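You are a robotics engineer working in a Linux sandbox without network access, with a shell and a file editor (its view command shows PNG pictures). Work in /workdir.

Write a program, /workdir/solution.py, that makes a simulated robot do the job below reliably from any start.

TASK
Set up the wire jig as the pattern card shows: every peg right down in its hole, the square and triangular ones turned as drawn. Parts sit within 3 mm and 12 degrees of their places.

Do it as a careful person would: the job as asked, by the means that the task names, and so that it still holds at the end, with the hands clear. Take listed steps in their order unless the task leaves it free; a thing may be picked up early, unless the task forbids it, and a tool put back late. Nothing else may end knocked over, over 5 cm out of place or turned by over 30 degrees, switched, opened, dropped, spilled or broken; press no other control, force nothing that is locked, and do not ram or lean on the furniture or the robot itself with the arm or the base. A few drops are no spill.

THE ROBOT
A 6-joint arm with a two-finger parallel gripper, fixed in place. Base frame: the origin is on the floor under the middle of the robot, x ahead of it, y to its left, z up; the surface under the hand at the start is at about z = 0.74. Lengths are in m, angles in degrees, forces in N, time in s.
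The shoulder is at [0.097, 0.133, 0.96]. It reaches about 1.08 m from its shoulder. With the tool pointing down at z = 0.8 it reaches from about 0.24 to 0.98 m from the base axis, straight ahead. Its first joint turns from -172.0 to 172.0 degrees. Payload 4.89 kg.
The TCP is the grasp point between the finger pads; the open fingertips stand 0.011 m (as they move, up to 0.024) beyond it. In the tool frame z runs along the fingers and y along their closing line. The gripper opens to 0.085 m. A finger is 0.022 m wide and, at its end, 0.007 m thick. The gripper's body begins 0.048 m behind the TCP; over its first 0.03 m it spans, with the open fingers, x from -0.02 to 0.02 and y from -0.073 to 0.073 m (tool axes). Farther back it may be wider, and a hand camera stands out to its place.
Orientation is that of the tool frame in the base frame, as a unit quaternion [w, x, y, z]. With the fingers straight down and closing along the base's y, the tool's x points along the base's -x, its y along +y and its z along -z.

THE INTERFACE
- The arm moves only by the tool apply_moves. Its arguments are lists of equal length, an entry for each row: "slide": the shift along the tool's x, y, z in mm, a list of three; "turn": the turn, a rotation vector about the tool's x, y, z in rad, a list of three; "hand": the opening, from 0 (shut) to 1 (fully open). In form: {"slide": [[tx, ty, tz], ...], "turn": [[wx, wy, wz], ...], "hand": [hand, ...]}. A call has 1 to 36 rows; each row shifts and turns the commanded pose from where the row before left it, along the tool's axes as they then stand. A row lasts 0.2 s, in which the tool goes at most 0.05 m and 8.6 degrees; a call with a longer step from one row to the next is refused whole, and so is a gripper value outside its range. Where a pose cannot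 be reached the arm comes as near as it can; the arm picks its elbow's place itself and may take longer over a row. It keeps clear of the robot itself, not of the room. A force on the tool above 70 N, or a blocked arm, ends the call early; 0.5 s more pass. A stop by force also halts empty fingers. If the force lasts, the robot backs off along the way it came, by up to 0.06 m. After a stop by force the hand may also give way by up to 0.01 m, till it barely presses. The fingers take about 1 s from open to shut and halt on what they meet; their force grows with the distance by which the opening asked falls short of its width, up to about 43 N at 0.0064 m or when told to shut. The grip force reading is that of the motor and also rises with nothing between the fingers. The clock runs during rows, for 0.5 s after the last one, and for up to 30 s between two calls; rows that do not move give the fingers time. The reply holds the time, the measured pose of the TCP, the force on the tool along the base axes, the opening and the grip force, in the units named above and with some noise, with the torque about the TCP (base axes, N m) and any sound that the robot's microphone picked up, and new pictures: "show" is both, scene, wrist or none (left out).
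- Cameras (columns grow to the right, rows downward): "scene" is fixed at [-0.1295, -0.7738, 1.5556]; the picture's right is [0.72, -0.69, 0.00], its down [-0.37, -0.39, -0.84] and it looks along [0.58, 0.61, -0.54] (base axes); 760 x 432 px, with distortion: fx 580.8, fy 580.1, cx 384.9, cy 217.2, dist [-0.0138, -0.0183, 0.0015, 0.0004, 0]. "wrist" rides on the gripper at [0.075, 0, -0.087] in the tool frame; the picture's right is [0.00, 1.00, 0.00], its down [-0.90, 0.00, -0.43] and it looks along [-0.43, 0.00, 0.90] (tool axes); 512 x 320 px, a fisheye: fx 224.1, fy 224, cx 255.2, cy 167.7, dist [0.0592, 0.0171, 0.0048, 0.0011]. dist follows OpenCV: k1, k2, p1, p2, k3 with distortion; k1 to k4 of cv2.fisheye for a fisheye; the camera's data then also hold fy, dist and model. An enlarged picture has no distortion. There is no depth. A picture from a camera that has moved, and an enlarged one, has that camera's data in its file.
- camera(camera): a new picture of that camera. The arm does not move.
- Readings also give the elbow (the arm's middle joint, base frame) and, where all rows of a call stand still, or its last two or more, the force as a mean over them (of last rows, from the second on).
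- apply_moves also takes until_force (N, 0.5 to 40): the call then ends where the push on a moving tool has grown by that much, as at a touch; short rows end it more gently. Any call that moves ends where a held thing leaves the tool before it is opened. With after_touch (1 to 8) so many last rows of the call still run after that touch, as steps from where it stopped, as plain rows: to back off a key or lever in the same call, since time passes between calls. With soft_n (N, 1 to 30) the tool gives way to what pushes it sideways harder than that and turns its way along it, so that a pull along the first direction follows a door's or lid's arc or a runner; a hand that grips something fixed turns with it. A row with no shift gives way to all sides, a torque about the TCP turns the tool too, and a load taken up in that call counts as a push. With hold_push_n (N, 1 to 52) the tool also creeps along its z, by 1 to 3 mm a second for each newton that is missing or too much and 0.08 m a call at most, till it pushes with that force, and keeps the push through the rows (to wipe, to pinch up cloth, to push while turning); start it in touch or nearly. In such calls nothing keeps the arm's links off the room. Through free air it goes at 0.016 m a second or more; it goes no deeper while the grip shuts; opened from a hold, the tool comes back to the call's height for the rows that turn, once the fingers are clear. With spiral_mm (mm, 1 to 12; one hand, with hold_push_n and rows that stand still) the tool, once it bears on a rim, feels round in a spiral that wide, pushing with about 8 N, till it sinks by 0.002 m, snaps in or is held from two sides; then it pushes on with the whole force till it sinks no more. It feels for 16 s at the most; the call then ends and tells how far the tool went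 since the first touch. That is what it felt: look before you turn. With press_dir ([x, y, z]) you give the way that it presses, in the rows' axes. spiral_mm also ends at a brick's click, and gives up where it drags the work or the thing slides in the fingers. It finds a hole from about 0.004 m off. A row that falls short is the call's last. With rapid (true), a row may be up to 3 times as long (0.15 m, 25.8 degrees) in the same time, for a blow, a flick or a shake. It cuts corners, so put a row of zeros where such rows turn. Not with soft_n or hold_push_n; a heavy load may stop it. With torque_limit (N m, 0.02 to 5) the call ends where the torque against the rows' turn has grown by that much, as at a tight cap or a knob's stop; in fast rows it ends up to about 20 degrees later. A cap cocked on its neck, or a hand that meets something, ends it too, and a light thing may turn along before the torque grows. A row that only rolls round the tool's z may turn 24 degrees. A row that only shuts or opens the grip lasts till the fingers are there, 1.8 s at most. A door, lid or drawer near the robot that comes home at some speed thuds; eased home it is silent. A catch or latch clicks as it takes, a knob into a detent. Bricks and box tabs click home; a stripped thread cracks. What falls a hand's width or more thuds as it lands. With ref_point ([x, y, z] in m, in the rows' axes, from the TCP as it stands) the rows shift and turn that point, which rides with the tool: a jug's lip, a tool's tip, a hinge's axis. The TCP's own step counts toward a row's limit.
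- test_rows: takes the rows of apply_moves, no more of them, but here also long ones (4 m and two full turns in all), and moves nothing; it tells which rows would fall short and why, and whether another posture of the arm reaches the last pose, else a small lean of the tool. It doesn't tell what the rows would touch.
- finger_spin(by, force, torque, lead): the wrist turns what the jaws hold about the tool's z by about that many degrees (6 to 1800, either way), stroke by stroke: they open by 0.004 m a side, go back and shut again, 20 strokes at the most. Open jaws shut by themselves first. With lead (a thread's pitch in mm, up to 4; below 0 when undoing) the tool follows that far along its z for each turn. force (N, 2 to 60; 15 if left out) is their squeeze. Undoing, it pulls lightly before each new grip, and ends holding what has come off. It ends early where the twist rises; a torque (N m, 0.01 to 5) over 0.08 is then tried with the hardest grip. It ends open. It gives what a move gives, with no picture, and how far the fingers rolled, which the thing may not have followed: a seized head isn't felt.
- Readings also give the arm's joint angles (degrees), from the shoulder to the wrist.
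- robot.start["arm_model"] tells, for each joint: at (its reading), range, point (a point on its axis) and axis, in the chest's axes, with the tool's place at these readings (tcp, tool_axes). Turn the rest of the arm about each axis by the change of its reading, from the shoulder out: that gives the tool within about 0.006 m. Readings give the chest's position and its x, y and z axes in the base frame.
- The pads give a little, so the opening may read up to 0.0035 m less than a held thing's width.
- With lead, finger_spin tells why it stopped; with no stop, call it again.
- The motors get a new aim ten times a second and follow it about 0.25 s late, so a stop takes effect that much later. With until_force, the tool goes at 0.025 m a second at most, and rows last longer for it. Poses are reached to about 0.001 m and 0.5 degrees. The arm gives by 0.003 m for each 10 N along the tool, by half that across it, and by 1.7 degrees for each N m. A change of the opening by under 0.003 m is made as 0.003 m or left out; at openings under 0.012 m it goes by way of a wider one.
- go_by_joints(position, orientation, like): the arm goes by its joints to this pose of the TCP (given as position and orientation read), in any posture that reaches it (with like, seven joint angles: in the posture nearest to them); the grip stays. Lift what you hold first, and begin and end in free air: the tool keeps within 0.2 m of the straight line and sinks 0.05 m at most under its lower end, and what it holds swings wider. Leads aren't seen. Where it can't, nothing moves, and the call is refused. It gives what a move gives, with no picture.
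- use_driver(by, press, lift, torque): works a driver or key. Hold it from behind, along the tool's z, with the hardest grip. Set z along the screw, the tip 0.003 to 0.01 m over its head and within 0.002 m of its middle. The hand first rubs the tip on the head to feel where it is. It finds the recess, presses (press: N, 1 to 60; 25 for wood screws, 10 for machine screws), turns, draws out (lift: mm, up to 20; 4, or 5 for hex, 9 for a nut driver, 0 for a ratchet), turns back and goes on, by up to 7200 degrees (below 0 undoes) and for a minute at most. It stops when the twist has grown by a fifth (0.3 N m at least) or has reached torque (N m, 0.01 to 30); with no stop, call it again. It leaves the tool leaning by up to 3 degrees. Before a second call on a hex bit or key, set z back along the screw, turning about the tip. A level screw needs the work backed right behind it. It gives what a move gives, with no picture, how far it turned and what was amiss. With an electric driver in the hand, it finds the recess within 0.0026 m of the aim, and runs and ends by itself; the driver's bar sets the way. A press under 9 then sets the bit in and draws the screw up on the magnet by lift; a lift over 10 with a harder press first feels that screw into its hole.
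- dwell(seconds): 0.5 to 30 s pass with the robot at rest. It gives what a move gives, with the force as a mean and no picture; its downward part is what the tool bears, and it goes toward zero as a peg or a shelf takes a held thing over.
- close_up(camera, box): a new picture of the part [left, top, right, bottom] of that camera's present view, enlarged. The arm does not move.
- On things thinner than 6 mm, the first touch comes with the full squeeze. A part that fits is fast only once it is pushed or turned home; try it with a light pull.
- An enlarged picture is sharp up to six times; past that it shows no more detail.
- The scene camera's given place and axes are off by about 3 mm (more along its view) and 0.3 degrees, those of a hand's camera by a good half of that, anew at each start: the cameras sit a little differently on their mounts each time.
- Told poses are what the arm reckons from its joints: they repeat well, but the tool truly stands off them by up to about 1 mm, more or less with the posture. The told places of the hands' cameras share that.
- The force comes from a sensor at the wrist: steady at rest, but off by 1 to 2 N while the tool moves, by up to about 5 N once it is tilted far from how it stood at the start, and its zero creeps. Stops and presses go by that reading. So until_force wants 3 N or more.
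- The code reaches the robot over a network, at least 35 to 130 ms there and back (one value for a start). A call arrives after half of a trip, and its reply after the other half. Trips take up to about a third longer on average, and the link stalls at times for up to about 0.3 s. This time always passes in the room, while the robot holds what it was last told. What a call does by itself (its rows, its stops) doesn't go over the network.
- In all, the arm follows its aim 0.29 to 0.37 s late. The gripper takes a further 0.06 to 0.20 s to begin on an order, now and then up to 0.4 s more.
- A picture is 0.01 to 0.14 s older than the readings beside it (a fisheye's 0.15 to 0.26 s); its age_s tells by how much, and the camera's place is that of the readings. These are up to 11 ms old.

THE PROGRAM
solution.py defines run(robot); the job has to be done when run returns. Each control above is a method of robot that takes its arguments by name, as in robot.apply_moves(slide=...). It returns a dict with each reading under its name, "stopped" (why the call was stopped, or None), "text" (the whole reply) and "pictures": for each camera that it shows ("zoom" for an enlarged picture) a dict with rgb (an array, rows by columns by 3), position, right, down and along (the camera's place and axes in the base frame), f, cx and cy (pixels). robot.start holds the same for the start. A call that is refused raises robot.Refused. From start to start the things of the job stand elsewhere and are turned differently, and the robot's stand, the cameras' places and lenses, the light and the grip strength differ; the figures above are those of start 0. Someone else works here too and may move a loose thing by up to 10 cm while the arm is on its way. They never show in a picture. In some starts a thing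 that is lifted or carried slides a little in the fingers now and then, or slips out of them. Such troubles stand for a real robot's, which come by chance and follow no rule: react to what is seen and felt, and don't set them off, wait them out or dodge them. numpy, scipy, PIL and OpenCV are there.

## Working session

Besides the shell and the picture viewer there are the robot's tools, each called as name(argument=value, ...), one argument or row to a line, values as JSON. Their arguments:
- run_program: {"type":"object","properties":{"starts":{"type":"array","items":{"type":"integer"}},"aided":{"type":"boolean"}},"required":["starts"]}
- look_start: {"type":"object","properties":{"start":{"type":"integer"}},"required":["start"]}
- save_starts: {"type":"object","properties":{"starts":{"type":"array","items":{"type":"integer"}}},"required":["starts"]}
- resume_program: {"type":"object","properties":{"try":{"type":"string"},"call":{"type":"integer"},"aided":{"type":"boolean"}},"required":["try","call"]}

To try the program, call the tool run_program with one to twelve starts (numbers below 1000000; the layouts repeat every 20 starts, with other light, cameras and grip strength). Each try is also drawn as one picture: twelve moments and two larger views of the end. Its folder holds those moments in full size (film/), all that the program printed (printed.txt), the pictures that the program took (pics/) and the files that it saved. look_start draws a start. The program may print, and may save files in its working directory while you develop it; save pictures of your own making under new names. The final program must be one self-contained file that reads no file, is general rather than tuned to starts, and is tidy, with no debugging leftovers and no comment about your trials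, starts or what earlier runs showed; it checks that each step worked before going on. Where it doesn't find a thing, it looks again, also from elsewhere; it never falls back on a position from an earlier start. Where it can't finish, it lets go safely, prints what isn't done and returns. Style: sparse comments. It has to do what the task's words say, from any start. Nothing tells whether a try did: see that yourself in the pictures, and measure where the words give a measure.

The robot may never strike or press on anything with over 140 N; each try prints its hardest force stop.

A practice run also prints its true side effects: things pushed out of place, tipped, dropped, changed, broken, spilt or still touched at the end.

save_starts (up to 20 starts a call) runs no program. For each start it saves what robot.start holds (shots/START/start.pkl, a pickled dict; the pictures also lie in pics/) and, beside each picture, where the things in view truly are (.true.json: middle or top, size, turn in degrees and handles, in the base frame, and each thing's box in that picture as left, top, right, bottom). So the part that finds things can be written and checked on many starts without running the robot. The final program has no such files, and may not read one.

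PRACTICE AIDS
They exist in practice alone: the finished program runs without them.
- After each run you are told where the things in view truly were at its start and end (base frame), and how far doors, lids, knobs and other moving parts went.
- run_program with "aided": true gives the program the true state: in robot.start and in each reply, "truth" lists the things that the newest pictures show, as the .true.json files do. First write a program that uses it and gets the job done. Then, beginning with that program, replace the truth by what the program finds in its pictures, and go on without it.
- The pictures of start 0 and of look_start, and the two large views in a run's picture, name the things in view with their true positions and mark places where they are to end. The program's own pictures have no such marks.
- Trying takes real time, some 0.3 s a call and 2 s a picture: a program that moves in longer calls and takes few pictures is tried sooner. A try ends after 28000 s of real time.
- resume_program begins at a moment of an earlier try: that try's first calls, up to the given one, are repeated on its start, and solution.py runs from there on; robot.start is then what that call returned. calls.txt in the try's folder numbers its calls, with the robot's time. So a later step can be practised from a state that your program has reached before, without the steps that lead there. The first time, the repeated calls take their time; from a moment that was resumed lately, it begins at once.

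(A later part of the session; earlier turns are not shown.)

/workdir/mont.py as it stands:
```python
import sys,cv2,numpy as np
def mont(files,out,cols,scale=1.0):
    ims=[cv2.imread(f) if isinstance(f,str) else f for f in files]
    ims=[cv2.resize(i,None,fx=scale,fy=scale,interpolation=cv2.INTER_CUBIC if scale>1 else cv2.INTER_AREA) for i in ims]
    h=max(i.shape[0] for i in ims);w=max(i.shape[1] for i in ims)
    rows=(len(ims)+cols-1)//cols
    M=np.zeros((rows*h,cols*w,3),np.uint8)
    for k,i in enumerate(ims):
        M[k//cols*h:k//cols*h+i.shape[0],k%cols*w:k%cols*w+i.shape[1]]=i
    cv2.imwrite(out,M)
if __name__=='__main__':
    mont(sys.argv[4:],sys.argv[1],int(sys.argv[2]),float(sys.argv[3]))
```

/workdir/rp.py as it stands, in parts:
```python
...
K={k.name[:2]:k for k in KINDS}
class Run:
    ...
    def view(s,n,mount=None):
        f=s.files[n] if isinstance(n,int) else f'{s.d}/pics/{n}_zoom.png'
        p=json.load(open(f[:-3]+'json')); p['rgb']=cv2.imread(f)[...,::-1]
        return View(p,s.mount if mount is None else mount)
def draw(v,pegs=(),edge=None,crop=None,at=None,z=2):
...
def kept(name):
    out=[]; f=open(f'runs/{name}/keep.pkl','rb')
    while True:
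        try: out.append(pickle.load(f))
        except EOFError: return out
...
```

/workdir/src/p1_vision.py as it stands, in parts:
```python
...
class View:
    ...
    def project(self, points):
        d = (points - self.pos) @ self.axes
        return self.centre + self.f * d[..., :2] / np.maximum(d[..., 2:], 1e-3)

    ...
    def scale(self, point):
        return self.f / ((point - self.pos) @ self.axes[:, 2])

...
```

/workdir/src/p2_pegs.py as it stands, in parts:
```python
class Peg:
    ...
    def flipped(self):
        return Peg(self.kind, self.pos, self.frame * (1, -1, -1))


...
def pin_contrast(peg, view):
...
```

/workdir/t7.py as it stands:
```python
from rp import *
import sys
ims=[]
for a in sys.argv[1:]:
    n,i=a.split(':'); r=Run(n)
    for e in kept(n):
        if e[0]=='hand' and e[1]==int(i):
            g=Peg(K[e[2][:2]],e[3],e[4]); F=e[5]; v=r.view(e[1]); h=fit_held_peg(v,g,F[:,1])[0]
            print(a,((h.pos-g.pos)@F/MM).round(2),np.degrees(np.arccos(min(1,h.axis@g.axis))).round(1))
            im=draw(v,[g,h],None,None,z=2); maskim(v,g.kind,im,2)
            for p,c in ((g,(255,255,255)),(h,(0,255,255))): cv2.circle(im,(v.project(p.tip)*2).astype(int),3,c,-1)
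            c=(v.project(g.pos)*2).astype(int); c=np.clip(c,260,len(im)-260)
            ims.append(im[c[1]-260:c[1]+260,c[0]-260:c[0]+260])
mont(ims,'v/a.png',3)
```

View /workdir/v/a.png

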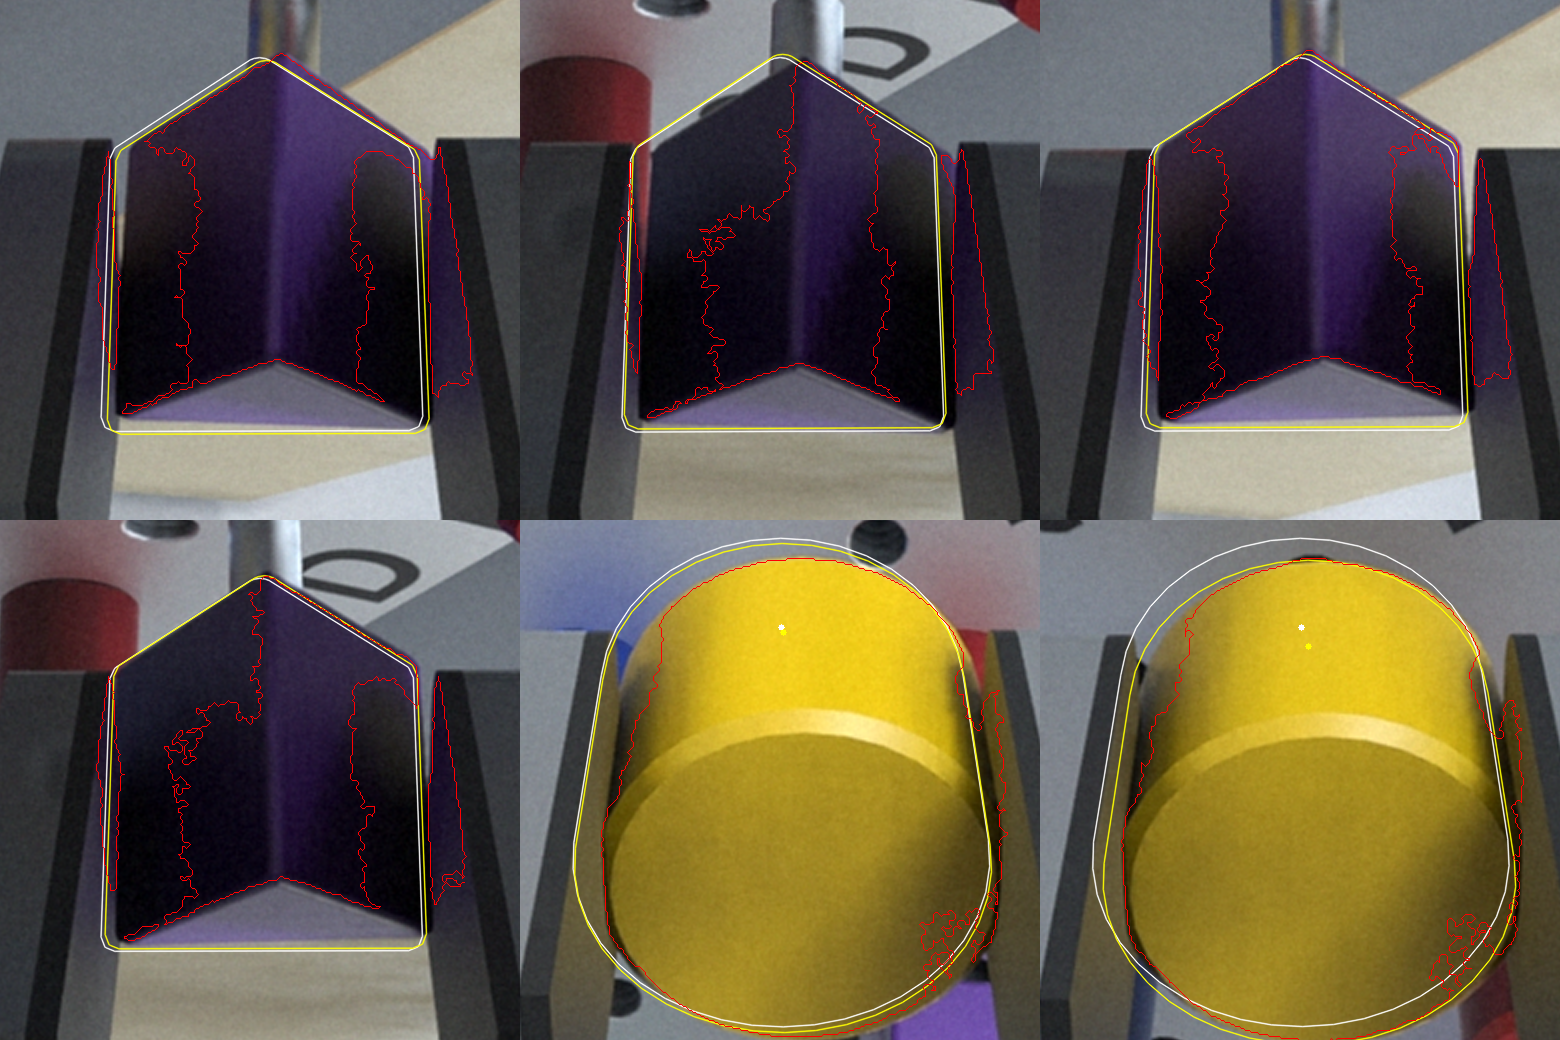

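run_program(
  starts=[31,32,33,34,35,36],
)

```text
start 31: the program ran to its end; ended at 1011 s after 681 calls; force stops 0; side effects: none; picture: runs/015_start31/film.png
truly, at the start (base frame, m): large round peg middle [0.625, -0.26, 0.769], turned -90.0 degrees; medium round peg middle [0.625, 0.13, 0.769], turned -90.0 degrees; medium round peg middle [0.775, -0.232, 0.767], turned -149.0 degrees; medium round peg middle [0.57, 0.23, 0.769], turned -90.0 degrees; square peg middle [0.57, 0.13, 0.769], turned -45.0 degrees; square peg middle [0.662, -0.387, 0.767], turned -176.0 degrees; triangular peg middle [0.622, 0.178, 0.769], turned -60.0 degrees; small round peg middle [0.604, -0.174, 0.767], turned -90.0 degrees; small round peg middle [0.68, 0.13, 0.769], turned -90.0 degrees; small round peg middle [0.57, -0.26, 0.769], turned -90.0 degrees; small round peg middle [0.57, 0.18, 0.769], turned -90.0 degrees; small round peg middle [0.68, -0.26, 0.769], turned -90.0 degrees; small round peg middle [0.625, 0.23, 0.769], turned -90.0 degrees; steel peg plate middle [0.625, -0.04, 0.76], turned -90.0 degrees; grey project board middle [0.625, -0.04, 0.752], turned -90.0 degrees
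truly, at the end (base frame, m): large round peg middle [0.625, -0.04, 0.773], turned -90.0 degrees; medium round peg middle [0.607, 0.014, 0.773], turned -60.0 degrees; medium round peg middle [0.679, -0.04, 0.773], turned -148.0 degrees; medium round peg middle [0.607, -0.094, 0.773], turned -114.0 degrees; square peg middle [0.661, -0.076, 0.773], turned 0.0 degrees; square peg middle [0.661, -0.004, 0.773], turned 180.0 degrees; triangular peg middle [0.573, -0.038, 0.773], turned 149.0 degrees; small round peg middle [0.643, -0.112, 0.773], turned 27.0 degrees; small round peg middle [0.571, -0.004, 0.773], turned -120.0 degrees; small round peg middle [0.679, -0.112, 0.773], turned -90.0 degrees; small round peg middle [0.679, 0.032, 0.773], turned -90.0 degrees; small round peg middle [0.571, -0.076, 0.773], turned -60.0 degrees; small round peg middle [0.643, 0.032, 0.773], turned -90.0 degrees; steel peg plate middle [0.625, -0.04, 0.76], turned -90.0 degrees; grey project board middle [0.625, -0.04, 0.752], turned -90.0 degrees; pattern card middle [0.897, -0.04, 0.873], turned -90.0 degrees
Setback: practice drop
Setback: the peg has left the fingers
Setback: the peg did not go into G6
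Setback: the peg has left the fingers
Setback: practice drop
Setback: practice drop
Setback: practice drop
Setback: the peg has left the fingers
Done: all 13 pegs are in their holes.

start 32: the program ran to its end; ended at 797 s after 605 calls; force stops 0; side effects: none; picture: runs/015_start32/film.png
truly, at the start (base frame, m): large round peg middle [0.675, -0.36, 0.769], turned -90.0 degrees; medium round peg middle [0.675, 0.03, 0.769], turned -90.0 degrees; medium round peg middle [0.754, -0.278, 0.767], turned 135.0 degrees; medium round peg middle [0.62, 0.13, 0.769], turned -90.0 degrees; square peg middle [0.62, 0.03, 0.769], turned -45.0 degrees; square peg middle [0.71, -0.474, 0.767], turned -20.0 degrees; triangular peg middle [0.672, 0.078, 0.769], turned -60.0 degrees; small round peg middle [0.624, -0.266, 0.767], turned 32.0 degrees; small round peg middle [0.73, 0.03, 0.769], turned -90.0 degrees; small round peg middle [0.62, -0.36, 0.769], turned -90.0 degrees; small round peg middle [0.62, 0.08, 0.769], turned -90.0 degrees; small round peg middle [0.73, -0.36, 0.769], turned -90.0 degrees; small round peg middle [0.675, 0.13, 0.769], turned -90.0 degrees; steel peg plate middle [0.675, -0.14, 0.76], turned -90.0 degrees; grey project board middle [0.675, -0.14, 0.752], turned -90.0 degrees
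truly, at the end (base frame, m): large round peg middle [0.675, -0.14, 0.773], turned -87.0 degrees; medium round peg middle [0.657, -0.086, 0.773], turned 146.0 degrees; medium round peg middle [0.657, -0.194, 0.773], turned 76.0 degrees; medium round peg middle [0.729, -0.14, 0.773], turned 47.0 degrees; square peg middle [0.711, -0.104, 0.773], turned -90.0 degrees; square peg middle [0.711, -0.176, 0.773], turned -1.0 degrees; triangular peg middle [0.623, -0.137, 0.773], turned 151.0 degrees; small round peg middle [0.693, -0.212, 0.773], turned 107.0 degrees; small round peg middle [0.621, -0.104, 0.773], turned -119.0 degrees; small round peg middle [0.729, -0.212, 0.773], turned -90.0 degrees; small round peg middle [0.729, -0.068, 0.773], turned -92.0 degrees; small round peg middle [0.621, -0.176, 0.773], turned -60.0 degrees; small round peg middle [0.693, -0.068, 0.773], turned -90.0 degrees; steel peg plate middle [0.675, -0.14, 0.76], turned -90.0 degrees; grey project board middle [0.675, -0.14, 0.752], turned -90.0 degrees; pattern card middle [0.947, -0.14, 0.873], turned -90.0 degrees
Setback: practice drop
Setback: practice drop
Setback: practice drop
Setback: practice drop
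Setback: practice drop
Done: all 13 pegs are in their holes.

start 33: the program ran to its end; ended at 951 s after 664 calls; force stops 0; side effects: none; picture: runs/015_start33/film.png
truly, at the start (base frame, m): large round peg middle [0.625, -0.26, 0.769], turned -90.0 degrees; medium round peg middle [0.625, 0.13, 0.769], turned -90.0 degrees; medium round peg middle [0.726, -0.177, 0.767], turned -139.0 degrees; medium round peg middle [0.57, 0.23, 0.769], turned -90.0 degrees; square peg middle [0.574, 0.074, 0.76], turned 174.0 degrees; square peg middle [0.631, -0.345, 0.767], turned 116.0 degrees; triangular peg middle [0.622, 0.179, 0.769], turned -60.0 degrees; small round peg middle [0.57, -0.21, 0.769], turned -90.0 degrees; small round peg middle [0.68, 0.13, 0.769], turned -90.0 degrees; small round peg middle [0.57, -0.26, 0.769], turned -90.0 degrees; small round peg middle [0.57, 0.18, 0.769], turned -90.0 degrees; small round peg middle [0.68, -0.26, 0.769], turned -90.0 degrees; small round peg middle [0.625, 0.23, 0.769], turned -90.0 degrees
truly, at the end (base frame, m): large round peg middle [0.625, -0.04, 0.773], turned -89.0 degrees; medium round peg middle [0.607, -0.094, 0.773], turned -73.0 degrees; medium round peg middle [0.679, -0.04, 0.773], turned -139.0 degrees; medium round peg middle [0.607, 0.014, 0.773], turned -102.0 degrees; square peg middle [0.661, -0.004, 0.773], turned 2.0 degrees; square peg middle [0.661, -0.076, 0.773], turned 90.0 degrees; triangular peg middle [0.568, -0.04, 0.773], turned -92.0 degrees; small round peg middle [0.571, -0.076, 0.773], turned -60.0 degrees; small round peg middle [0.571, -0.004, 0.773], turned -119.0 degrees; small round peg middle [0.643, -0.112, 0.773], turned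 -90.0 degrees; small round peg middle [0.679, 0.032, 0.773], turned -90.0 degrees; small round peg middle [0.679, -0.112, 0.773], turned -90.0 degrees; small round peg middle [0.643, 0.032, 0.773], turned -90.0 degrees; steel peg plate middle [0.625, -0.04, 0.76], turned -90.0 degrees; grey project board middle [0.625, -0.04, 0.752], turned -90.0 degrees; pattern card middle [0.899, -0.035, 0.873], turned -90.0 degrees
Setback: the fingers met something on the way down
Setback: practice drop
Setback: practice drop
Setback: practice drop
Setback: practice drop
Setback: practice drop
Done: all 13 pegs are in their holes.

start 34: the program ran to its end; ended at 1221 s after 852 calls; force stops 0; side effects: none; picture: runs/015_start34/film.png
truly, at the start (base frame, m): large round peg middle [0.675, -0.21, 0.769], turned -90.0 degrees; medium round peg middle [0.675, 0.18, 0.769], turned -90.0 degrees; medium round peg middle [0.825, -0.176, 0.767], turned 15.0 degrees; medium round peg middle [0.62, 0.28, 0.769], turned -90.0 degrees; square peg middle [0.62, 0.18, 0.769], turned -45.0 degrees; square peg middle [0.685, -0.33, 0.767], turned -118.0 degrees; triangular peg middle [0.672, 0.228, 0.769], turned -60.0 degrees; small round peg middle [0.651, -0.127, 0.767], turned 52.0 degrees; small round peg middle [0.73, 0.18, 0.769], turned -90.0 degrees; small round peg middle [0.62, -0.21, 0.769], turned -90.0 degrees; small round peg middle [0.62, 0.23, 0.769], turned -90.0 degrees; small round peg middle [0.73, -0.21, 0.769], turned -90.0 degrees; small round peg middle [0.675, 0.28, 0.769], turned -90.0 degrees; steel peg plate middle [0.675, 0.01, 0.76], turned -90.0 degrees; grey project board middle [0.675, 0.01, 0.752], turned -90.0 degrees
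truly, at the end (base frame, m): large round peg middle [0.675, 0.01, 0.773], turned -90.0 degrees; medium round peg middle [0.657, -0.044, 0.773], turned 125.0 degrees; medium round peg middle [0.729, 0.01, 0.773], turned 15.0 degrees; medium round peg middle [0.657, 0.064, 0.773], turned -90.0 degrees; square peg middle [0.711, 0.046, 0.773], turned 180.0 degrees; square peg middle [0.711, -0.026, 0.773], turned -90.0 degrees; triangular peg middle [0.618, 0.01, 0.773], turned -90.0 degrees; small round peg middle [0.693, -0.062, 0.773], turned 142.0 degrees; small round peg middle [0.621, 0.046, 0.773], turned -90.0 degrees; small round peg middle [0.729, -0.062, 0.773], turned -90.0 degrees; small round peg middle [0.729, 0.082, 0.773], turned -153.0 degrees; small round peg middle [0.621, -0.026, 0.773], turned -56.0 degrees; small round peg middle [0.693, 0.082, 0.773], turned -88.0 degrees; steel peg plate middle [0.675, 0.01, 0.76], turned -90.0 degrees; grey project board middle [0.675, 0.01, 0.752], turned -90.0 degrees; pattern card middle [0.947, 0.01, 0.873], turned -90.0 degrees
Setback: practice drop
Setback: practice drop
Setback: the peg did not go into G6
Setback: the peg has left the fingers
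Setback: practice drop
Setback: the peg has left the fingers
Setback: practice drop
Setback: practice drop
Done: all 13 pegs are in their holes.

start 35: the program ran to its end; ended at 1019 s after 699 calls; force stops 0; side effects: none; picture: runs/015_start35/film.png
truly, at the start (base frame, m): large round peg middle [0.725, -0.31, 0.769], turned -90.0 degrees; medium round peg middle [0.725, 0.08, 0.769], turned -90.0 degrees; medium round peg middle [0.849, -0.231, 0.767], turned 158.0 degrees; medium round peg middle [0.67, 0.18, 0.769], turned -90.0 degrees; square peg middle [0.673, 0.03, 0.76], turned 11.0 degrees; square peg middle [0.725, -0.36, 0.769], turned -45.0 degrees; triangular peg middle [0.722, 0.128, 0.769], turned -60.0 degrees; small round peg middle [0.67, -0.26, 0.769], turned -90.0 degrees; small round peg middle [0.78, 0.08, 0.769], turned -90.0 degrees; small round peg middle [0.67, -0.31, 0.769], turned -90.0 degrees; small round peg middle [0.67, 0.13, 0.769], turned -90.0 degrees; small round peg middle [0.78, -0.31, 0.769], turned -90.0 degrees; small round peg middle [0.725, 0.18, 0.769], turned -90.0 degrees; steel peg plate middle [0.725, -0.09, 0.76], turned -90.0 degrees; grey project board middle [0.725, -0.09, 0.752], turned -90.0 degrees
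truly, at the end (base frame, m): large round peg middle [0.725, -0.09, 0.773], turned -59.0 degrees; medium round peg middle [0.707, -0.144, 0.773], turned -60.0 degrees; medium round peg middle [0.779, -0.09, 0.773], turned 159.0 degrees; medium round peg middle [0.707, -0.036, 0.773], turned -90.0 degrees; square peg middle [0.761, -0.126, 0.773], turned 180.0 degrees; square peg middle [0.761, -0.054, 0.773], turned 90.0 degrees; triangular peg middle [0.673, -0.093, 0.773], turned 31.0 degrees; small round peg middle [0.743, -0.162, 0.773], turned -90.0 degrees; small round peg middle [0.671, -0.054, 0.773], turned -21.0 degrees; small round peg middle [0.672, -0.126, 0.773], turned -2.0 degrees; small round peg middle [0.779, -0.018, 0.773], turned -90.0 degrees; small round peg middle [0.779, -0.162, 0.773], turned -90.0 degrees; small round peg middle [0.743, -0.018, 0.773], turned -90.0 degrees; steel peg plate middle [0.725, -0.09, 0.76], turned -90.0 degrees; grey project board middle [0.725, -0.09, 0.752], turned -90.0 degrees; pattern card middle [1.0, -0.112, 0.873], turned -90.0 degrees
Setback: practice drop
Setback: practice drop
Setback: practice drop
Setback: the peg did not go into G1
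Setback: practice drop
Setback: practice drop
Done: all 13 pegs are in their holes.

start 36: the program ran to its end; ended at 787 s after 512 calls; force stops 0; side effects: none; picture: runs/015_start36/film.png
truly, at the start (base frame, m): large round peg middle [0.675, -0.31, 0.769], turned -90.0 degrees; medium round peg middle [0.675, 0.08, 0.769], turned -90.0 degrees; medium round peg middle [0.745, -0.212, 0.761], turned 179.0 degrees; medium round peg middle [0.62, 0.18, 0.769], turned -90.0 degrees; square peg middle [0.62, 0.08, 0.769], turned -45.0 degrees; square peg middle [0.675, -0.438, 0.767], turned -55.0 degrees; triangular peg middle [0.672, 0.129, 0.769], turned -60.0 degrees; small round peg middle [0.636, -0.225, 0.767], turned 67.0 degrees; small round peg middle [0.698, 0.036, 0.767], turned 106.0 degrees; small round peg middle [0.62, -0.31, 0.769], turned -90.0 degrees; small round peg middle [0.62, 0.13, 0.769], turned -90.0 degrees; small round peg middle [0.73, -0.31, 0.769], turned -90.0 degrees; small round peg middle [0.675, 0.18, 0.769], turned -90.0 degrees; steel peg plate middle [0.675, -0.09, 0.76], turned -90.0 degrees; grey project board middle [0.675, -0.09, 0.752], turned -90.0 degrees
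truly, at the end (base frame, m): large round peg middle [0.675, -0.09, 0.773], turned -80.0 degrees; medium round peg middle [0.729, -0.089, 0.773], turned -60.0 degrees; medium round peg middle [0.657, -0.143, 0.773], turned -149.0 degrees; medium round peg middle [0.657, -0.036, 0.773], turned -90.0 degrees; square peg middle [0.711, -0.054, 0.773], turned -90.0 degrees; square peg middle [0.711, -0.126, 0.773], turned 0.0 degrees; triangular peg middle [0.617, -0.09, 0.773], turned -90.0 degrees; small round peg middle [0.621, -0.126, 0.773], turned -159.0 degrees; small round peg middle [0.693, -0.018, 0.773], turned -179.0 degrees; small round peg middle [0.693, -0.162, 0.773], turned -90.0 degrees; small round peg middle [0.621, -0.053, 0.773], turned -120.0 degrees; small round peg middle [0.729, -0.162, 0.773], turned -90.0 degrees; small round peg middle [0.729, -0.018, 0.773], turned -90.0 degrees; steel peg plate middle [0.675, -0.09, 0.76], turned -90.0 degrees; grey project board middle [0.675, -0.09, 0.752], turned -90.0 degrees; pattern card middle [0.951, -0.061, 0.873], turned -90.0 degrees
Setback: practice drop
Setback: practice drop
Setback: practice drop
Setback: practice drop
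Setback: practice drop
Done: all 13 pegs are in their holes.
```

```bash
cd /workdir && for n in 31 33 34 35; do echo "== $n"; grep -v "apply\|holes\|seated?\|survey" runs/015_start$n/log.txt | cut -c1-130 | awk '{a[NR]=$0} END{for(i=1;i<=NR;i++) if(a[i]~/SETBACK/ && a[i]!~/practice/){s=i; while(s>1 && a[s]!~/\] peg /) s--; for(j=s;j<=i;j++) print a[j]; print "--"}}'; done
```

```text
== 31
[25] peg square [ 652.5 -151.4  759.8] lean 90.0 pin -83 face 3.3 agree 0.90
[25]   plan grip yaw -83 tilt 0 place yaw -90 tilt -0 None gap 28.0
[25]   floor felt at -0.6
[25]   grip gap 16.0 of 16.0 [ 6.  -0.  19.8]
[25] SETBACK the peg has left the fingers
--
[32] peg square [ 586.8 -106.7  776.4] lean 90.0 pin 94 face -4.7 agree 0.99
[32]   plan grip yaw -86 tilt -50 place yaw 45 tilt 40 G6 gap 28.0
[32]   floor felt at 0.2
[32]   grip gap 16.0 of 16.0 [-1.4  0.  25.4]
[33]   in hand [ 2.45 -0.37  1.36] pin -40.1 [256]
[34]   in hand [ 2.22 -0.29  1.35] pin -40.1 [282]
[34]   down [-0.63 -0.28 -0.07]
[34]   spiral [ 1.27  0.62 -0.17] False
[35]   in hand [ 1.72 -0.37  3.19] pin -40.1 [151]
[36]   in hand [ 0.66 -0.1  -0.36] pin -40.1 [0]
[36]   down [-0.4  -0.57  8.89]
[36]   spiral [-0.1   1.23  8.69] False
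[37]   in hand [6.95 0.26 6.  ] pin -40.1 [215]
[38]   in hand [ 1.42  0.01 -0.88] pin -40.1 [0]
[38]   down [0.75 0.27 8.74]
[38]   spiral [2.85 1.17 8.54] False
[39]   in hand [ 5.06 -0.51  6.62] pin -40.1 [195]
[40]   in hand [ 2.31  0.12 -1.47] pin -40.1 [15]
[40]   down [-0.16 -0.21  8.98]
[40]   spiral [-1.46  0.99  8.68] False
[41]   in hand [ 4.39 -0.    4.52] pin -40.1 [202]
[42]   in hand [ 3.78  0.02 -2.41] pin -13.5 [153]
[42] SETBACK the peg did not go into G6
--
[69] peg medium round [570.3 229.1 774.1] lean 0.5 pin 34 face 10.8 agree 0.85
[69]   plan grip yaw 0 tilt 0 place yaw 0 tilt 0 B3 gap 30.0
[69]   grip gap 18.0 of 18.0 [ 0.3 -0.  18.4]
[69] SETBACK the peg has left the fingers
--
[143] peg medium round [570.1 229.2 774.2] lean 0.5 pin 40 face 13.9 agree 0.85
[143]   plan grip yaw 0 tilt 0 place yaw 0 tilt 0 H3 gap 30.0
[143]   grip gap 17.6 of 18.0 [ 0.6  0.  19.8]
[143] SETBACK the peg has left the fingers
--
== 33
[18] peg square [ 630.9 -346.3  770.6] lean 0.0 pin 75 face 71.3 agree 0.98
[18]   plan grip yaw -19 tilt 0 place yaw -45 tilt 0 G6 gap 19.9
[18] SETBACK the fingers met something on the way down
--
== 34
[58] peg square [553.9   2.4 760.1] lean 90.1 pin -90 face -21.2 agree 0.99
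[58]   plan grip yaw 90 tilt -50 place yaw 45 tilt 40 G6 gap 28.0
[58]   floor felt at -0.4
[58]   grip gap 16.0 of 16.0 [-1.7  0.  24.8]
[59]   in hand [0.97 0.03 1.03] pin -40.1 [224]
[60]   in hand [1.03 0.24 1.35] pin -40.1 [217]
[60]   down [-0.04 -0.11  9.45]
[60]   spiral [ 1.16 -0.41 -0.55] True
[61]   in hand [1.98 0.25 2.22] pin -40.1 [109]
[62]   in hand [-2.1   0.07 -2.22] pin -40.1 [229]
[62]   down [-0.21 -0.51  9.5 ]
[62]   spiral [ 1.09 -0.51 -0.7 ] True
[63]   in hand [1.29 0.54 2.86] pin -40.1 [195]
[64]   in hand [-1.66  0.2  -2.45] pin -40.1 [233]
[64]   down [-0.13 -0.42  9.39]
[64]   spiral [ 0.67  0.28 -0.41] True
[65]   in hand [1.67 0.3  2.55] pin -40.1 [154]
[66]   in hand [-1.46  0.03 -2.75] pin -40.1 [238]
[66]   down [0.59 0.18 7.53]
[66]   spiral [ 0.79  1.28 -0.27] True
[67]   in hand [ 1.88 -0.01  2.42] pin -40.1 [136]
[68]   in hand [-1.87  0.   -2.37] pin -40.1 [240]
[68]   down [0.55 0.5  7.7 ]
[68]   spiral [ 1.55  1.   -0.2 ] True
[69]   in hand [1.52 0.42 3.2 ] pin -40.1 [169]
[69] SETBACK the peg did not go into G6
--
[114] peg triangular [638.4 185.3 769.2] lean 90.0 pin -6 face -100.0 agree 0.71
[114]   plan grip yaw 54 tilt 0 place yaw 0 tilt 0 None gap 42.5
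[114]   floor felt at -2.5
[114]   grip gap 28.1 of 30.5 [ 8.6  1.6 19.3]
[114] SETBACK the peg has left the fingers
--
[138] peg triangular [637.5 -30.4 774.8] lean 90.0 pin -2 face -69.1 agree 0.80
[138]   plan grip yaw -62 tilt 0 place yaw 0 tilt 0 None gap 42.5
[138]   floor felt at -2.1
[138]   grip gap 30.8 of 30.5 [ 5.2 -1.6 19.1]
[138] SETBACK the peg has left the fingers
--
== 35
[85] peg small round [ 607.1 -101.9  758.4] lean 90.0 pin 90 face 17.5 agree 0.94
[85]   plan grip yaw -90 tilt -50 place yaw -90 tilt 40 G1 gap 24.0
[85]   floor felt at 0.1
[85]   grip gap 12.0 of 12.0 [-4.4  0.  24.6]
[86]   in hand [-0.06  0.09 -0.05] pin -40.1 [59]
[87]   in hand [-2.05 -0.02 -1.98] pin -40.1 [101]
[87]   down [-0.61  0.28  3.56]
[87]   spiral [-2.11 -2.22  3.16] True
[88]   in hand [-5.42  0.09 -4.91] pin -40.1 [58]
[89]   in hand [5.62 0.09 4.51] pin -40.1 [84]
[89]   down [-2.600e-01 -1.000e-02  1.222e+01]
[89]   spiral [-1.16 -1.71  2.82] True
[90]   in hand [-4.13  0.02 -4.04] pin -40.1 [56]
[91]   in hand [4.25 0.04 3.79] pin -40.1 [71]
[91]   down [ 0.15  0.   12.48]
[91]   spiral [-0.55 -1.4   3.08] True
[92]   in hand [-3.29  0.04 -3.24] pin -40.1 [55]
[93]   in hand [3.71 0.04 3.3 ] pin -40.1 [70]
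[93]   down [ 0.2   0.54 12.43]
[93]   spiral [-0.5  -1.36  2.83] True
[94]   in hand [-4.69  0.02 -4.58] pin -40.1 [55]
[95]   in hand [4.33 0.1  4.29] pin -40.0 [69]
[95]   down [-0.39  0.75 12.66]
[95]   spiral [-0.29 -1.45  3.56] True
[96]   in hand [-3.69  0.13 -3.33] pin -40.0 [56]
[96] SETBACK the peg did not go into G1
--
```

```bash
cd /workdir && python3 t7.py 015_start31:33 015_start31:35 015_start31:37 015_start34:60 015_start34:61 015_start34:63 015_start35:86 015_start35:87 015_start35:88
```

```text
015_start31:33 [ 2.45 -0.37  1.36] 0.0
015_start31:35 [ 1.72 -0.37  3.19] 0.0
015_start31:37 [6.89 0.24 6.11] 0.0
015_start34:60 [1.03 0.24 1.35] 0.0
015_start34:61 [2.04 0.22 2.13] 0.0
015_start34:63 [1.29 0.54 2.86] 0.0
015_start35:86 [-0.06  0.09 -0.05] 0.0
015_start35:87 [-2.05 -0.02 -1.98] 0.0
015_start35:88 [-5.42  0.09 -4.91] 0.0
```

View /workdir/v/a.png

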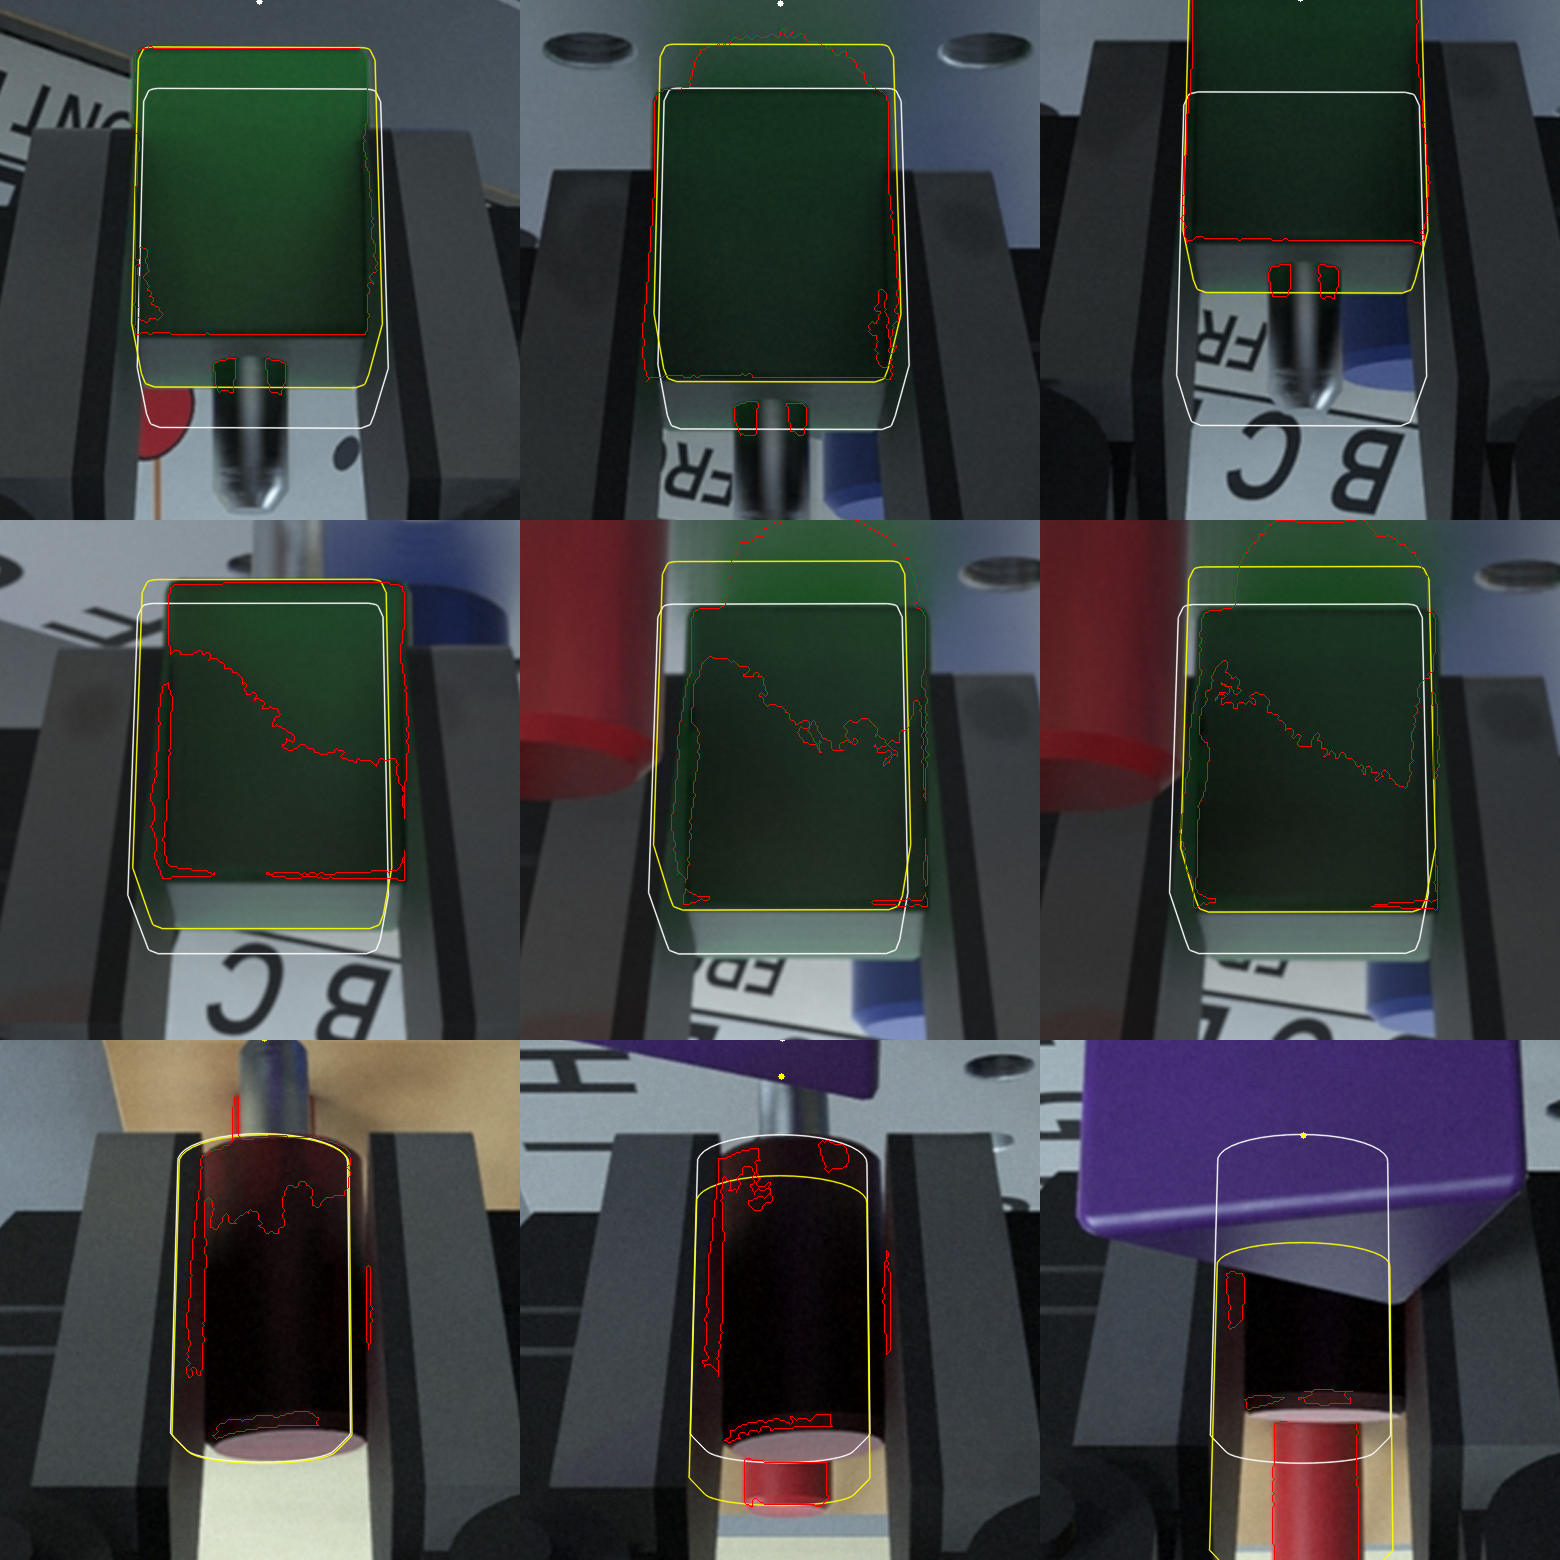

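```bash
cd /workdir && grep -v "holes" runs/015_start33/log.txt | sed -n '/chart/,/\[24\]/p' | cut -c1-260 | head -60; cat t6.py; python3 t6.py 015_start31:32:sq
```

```text
[11] chart [[[167.0, -401.0], [-156.0, 407.0]], [[78.0, 149.0], [-77.0, 293.0]], [[78.0, -293.0], [-78.0, -148.0]]]
[11] survey 13 [('me', 728, -175), ('sq', 632, -348), ('sq', 572, 69), ('la', 625, -261), ('me', 569, 229), ('me', 625, 127), ('tr', 624, 178), ('sm', 625, 229), ('sm', 569, 178), ('sm', 569, -261), ('sm', 680, -261), ('sm', 569, -211), ('sm', 679, 129)]
[11]    apply 9 {} [746.5 -95.1 846.2] 0.0853 None
[12]    apply 4 {} [ 746.5 -175.6  846.1] 0.0853 None
[13] peg medium round [ 725.5 -178.2  771.4] lean 0.4 pin -20 face 0.1 agree 1.00
[13]   plan grip yaw 0 tilt 0 place yaw 0 tilt 0 E7 gap 30.0
[13]    apply 1 {} [ 725.6 -178.6  846.5] 0.0299 None
[13]    apply 1 {} [ 725.6 -178.6  846.5] 0.0299 None
[13]    apply 1 {} [ 725.6 -178.6  846.5] 0.0299 None
[13]    apply 1 {} [ 725.4 -177.6  846.6] 0.0299 None
[13]    apply 12 {'until_force': 5} [ 725.4 -177.7  788.8] 0.0299 None
[13]    apply 1 {} [ 725.4 -177.7  788.7] 0.0179 None
[13]   grip gap 17.9 of 18.0 [-0.1 -0.  17.4]
[13]    apply 4 {} [ 725.3 -177.5  846.2] 0.0179 None
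[13]    apply 7 {} [678.8 -41.7 846.4] 0.0179 None
[14]   in hand [-0.11 -0.48 -0.03] pin 0.2 [139]
[14]    apply 10 {'until_force': 6} [678.5 -40.5 810. ] 0.0179 None
[15]   in hand [-0.05 -0.46 -0.02] pin 0.1 [114]
[15]    apply 1 {} [678.8 -41.5 809.9] 0.0179 None
[15]    apply 1 {} [678.5 -40.7 809.8] 0.0179 None
[15]    apply 1 {} [678.5 -40.7 809.9] 0.0179 None
[15]    apply 9 {'until_force': 5} [678.6 -40.2 795.2] 0.0179 stopped in row 8: the force on the tool changed by as much as was asked; the commanded pose now lies on the row's line, as far along as the tool got
[15]   down [0.25 0.79 0.13]
[15]    apply 1 {} [678.6 -40.1 795.2] 0.0304 None
[15]    apply 4 {} [678.  -40.9 847.9] 0.0304 None
[15]    apply 3 {} [695.4 -41.8 849. ] 0.0304 None
[16]   seated? E7 [ 0.2 -0.2  0.3] lean 0.1 turn 1.9 agree 0.91
[16]    apply 8 {} [ 649.9 -269.2  847.5] 0.0304 None
[17]    apply 4 {} [ 650.1 -348.9  847.6] 0.0304 None
[18] peg square [ 630.9 -346.3  770.6] lean 0.0 pin 75 face 71.3 agree 0.98
[18]   plan grip yaw -19 tilt 0 place yaw -45 tilt 0 G6 gap 19.9
[18]    apply 3 {} [ 631.2 -347.4  848.1] 0.0195 None
[18]    apply 1 {} [ 630.5 -346.1  847.9] 0.0195 None
[18]    apply 1 {} [ 631.7 -345.7  848. ] 0.0195 None
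[18]    apply 1 {} [ 630.8 -346.9  848.1] 0.0195 None
[18]    apply 12 {'until_force': 5} [ 631.  -346.7  804.2] 0.0195 stopped in row 12: the force on the tool changed by as much as was asked; the commanded pose now lies on the row's line, as far along as the tool got
[18] SETBACK the fingers met something on the way down
[18]    apply 3 {} [ 631.2 -346.6  848. ] 0.0195 None
[18]    apply 11 {} [679.6  18.7 902.8] 0.0195 None
[19]    apply 5 {} [ 679.5 -101.6  902.7] 0.0195 None
[20]   seated? E7 [ 0.1 -0.3  0.4] lean 0.3 turn -3.2 agree 0.98
[20]    apply 10 {} [ 665.   228.7 1032.2] 0.0195 None
[21]    apply 8 {} [ 664.8  -41.3 1031.7] 0.0195 None
[22]    apply 8 {} [ 664.4 -311.7 1031.2] 0.0195 None
[23] survey 12 [('sq', 572, 69), ('la', 624, -261), ('me', 569, 229), ('me', 625, 127), ('tr', 625, 178), ('sm', 625, 229), ('sm', 569, -261), ('sm', 569, 178), ('sm', 679, -261), ('sm', 569, -211), ('sm', 679, 129), ('sq', 632, -347)]
[23]    apply 10 {} [590.5 -10.9 847.9] 0.0195 None
[24]    apply 4 {} [590.4  69.3 848.1] 0.0195 None
from ev import *
import sys
ims=[]
for a in sys.argv[1:]:
    n,i,k=a.split(':')
    for w,n,j,p,vs,known in cases(n):
        if j==int(i) and p.kind is K[k]:
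            s=[(v,solution.peg_edge(v,p.kind,p.pos,0.004 if w!='ex' else 0.02,known)) for v in vs]
            q=fit_peg(p,s,(0.3,0.3,2,0.3,0.3,15) if w!='ex' else (30,30,30,.2,.2,90))[0]
            print(a,w,((q.pos-p.pos)/MM).round(2),agreement(q,s))
            for v,e in s:
                z=max(1,int(200/(0.025*v.scale(p.pos))+0.5))
                ims.append(draw(v,[q],e,200,z=z))
            break
mont(ims,'v/a.png',4)
015_start31:32:sq ex [-0.01  0.    0.  ] 0.9864872134689047
```

View /workdir/v/a.png

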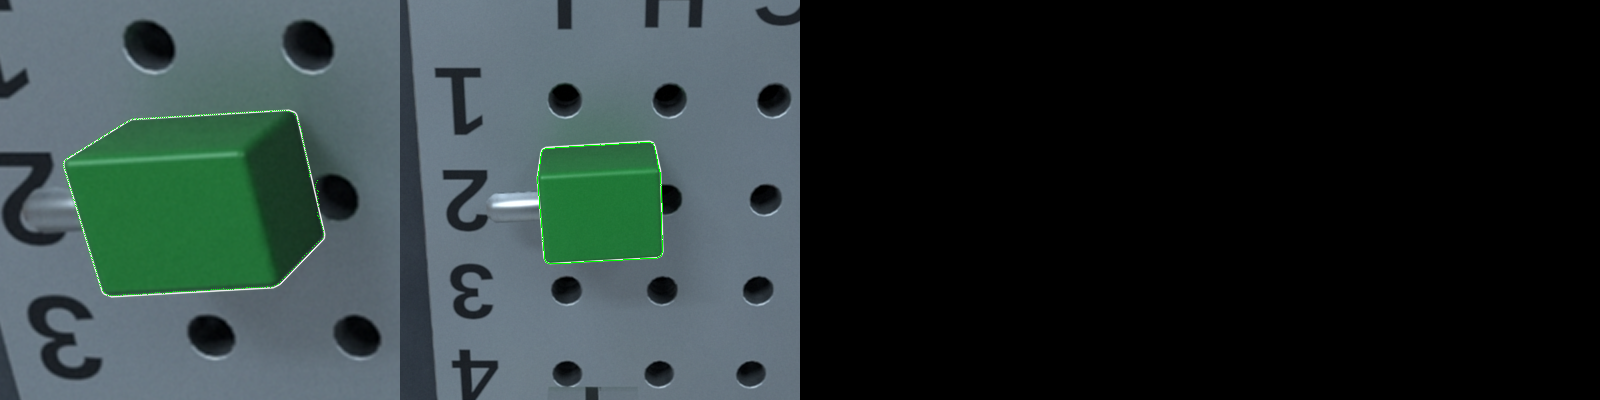

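```bash
cd /workdir && cat ev.py | head -40; cat > t9.py <<'EOF'
from rp import *
import sys
rows=[];ims=[]
for d in sorted(glob.glob(sys.argv[1])):
    n=d.split('/')[1]
    try: r=Run(n); ks=kept(n)
    except Exception as e: continue
    for e in ks:
        if e[0]!='peg': continue
        p=Peg(K[e[2][:2]],e[3],e[4])
        if p.lean<60 or p.lean>120: continue
        vs=[r.view(e[1]-1),r.view(e[1])]
        a=[pin_contrast(p,v) for v in vs]; b=[pin_contrast(p.flipped(),v) for v in vs]
        rows.append((sum(a)-sum(b),n,e[1],e[2][:2],np.round(a,2),np.round(b,2),round(p.pos[2]*1000),p,vs))
rows.sort(key=lambda r:r[0]); print(len(rows))
for r in rows[:12]:
    print(round(r[0],2),*r[1:7])
    for v in r[-1]:
        z=max(1,int(130/(0.024*v.scale(r[-2].pos))+0.5)); im=draw(v,[r[-2]],None,None,z=z); cv2.circle(im,(v.project(r[-2].tip)*z).astype(int),3,(0,255,255),-1)
        h=int(0.026*v.scale(r[-2].pos)*z); c=np.clip((v.project(r[-2].pos)*z).astype(int),h,len(im)-h); ims.append(cv2.resize(im[c[1]-h:c[1]+h,c[0]-h:c[0]+h],(260,260)))
mont(ims,'v/b.png',6)
EOF
export OMP_NUM_THREADS=1; python3 t9.py 'runs/01[15]_*'
```

```text
"""offline evaluation of edge extraction on logged examine / confirm views"""
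from rp import *
import collections,sys,os
PAT={'E4':'la','E7':'me','B3':'me','H3':'me','C6':'sq','G6':'sq','E1':'tr'}
TURN={'sq':45,'tr':0}
def cases(n):
    r=Run(n); out=[]; cache={}
    def V(i):
        if i not in cache: cache[i]=r.view(i)
        return cache[i]
    seated={}
    def goal(s):
        k=PAT.get(s,'sm'); slot=(int(s[1])-1,ord(s[0])-65)
        return Peg(K[k],r.bench.hole(slot)+UP*HEAD/2,rot_z(TURN.get(k,0)+r.bench.yaw))
    kp={e[1]:e for e in kept(n) if e[0]=='peg'}
    lines=r.log.splitlines(); nh=0; shifted=set()
    for j,l in enumerate(lines):
        m=re.match(r'\[(\d+)\]\s+(\S+)\s*(\S*)',l)
        if not m: continue
        i=int(m[1])
        if m[2]=='peg' and i in kp:
            e=kp[i]; p=Peg(K[e[2][:2]],e[3],e[4]); out.append(('ex',n,i,p,[V(i-1),V(i)],list(seated.values())))
        if m[2]=='seated?':
            two=sum(x.startswith(f'[{i}]') and 'holes' in x for x in lines)>1
            vs=[V(i-1),V(i)] if two else [V(i)]
            for q,v in zip((i-1,i) if two else (i,),vs):
                if q not in shifted: shifted.add(q); v.pos=v.pos-r.bench.hole_shift(v)
            seated.pop(m[3],None); g=goal(m[3])
            out.append(('all' if two else 'one',n,i,g,vs,list(seated.values()))); seated[m[3]]=g
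    return out
def evaluate(n):
    res=[]
    for w,n,i,p,vs,known in cases(n):
        s=[(v,solution.peg_edge(v,p.kind,p.pos,0.004 if w!='ex' else 0.02,known)) for v in vs]
        if any(e is None for _,e in s): res.append((p.kind.name[:2],w,n,i,0,9,9,9)); continue
        q=fit_peg(p,s,(0.3,0.3,2,0.3,0.3,15) if w!='ex' else (30,30,30,.2,.2,90))[0]
        res.append((p.kind.name[:2],w,n,i,agreement(q,s),*((q.pos-p.pos)/MM)))
    return res
def report(res):
    D=collections.defaultdict(list)
102
0.09 011_start25 118 tr [0.38 0.56] [0.52 0.33] 775
0.1 011_start27 94 tr [0.23 0.17] [0.26 0.03] 775
0.19 011_start27 50 tr [0.5  0.05] [0.22 0.14] 774
0.22 015_start34 181 tr [0.17 0.12] [0.05 0.02] 774
0.32 011_start25 108 tr [0.55 0.54] [0.49 0.29] 774
0.32 015_start36 30 me [0.07 0.33] [0.07 0.02] 776
0.32 011_start27 101 tr [0.15 0.23] [0.03 0.03] 774
0.44 015_start33 144 me [0.17 0.31] [0.03 0.02] 749
0.44 015_start34 183 tr [0.43 0.17] [0.08 0.06] 794
0.46 015_start32 82 tr [0.22 0.39] [0.13 0.02] 793
0.52 015_start32 73 tr [0.21 0.41] [0.09 0.02] 794
0.53 015_start31 88 tr [0.33 0.46] [0.19 0.07] 775
```

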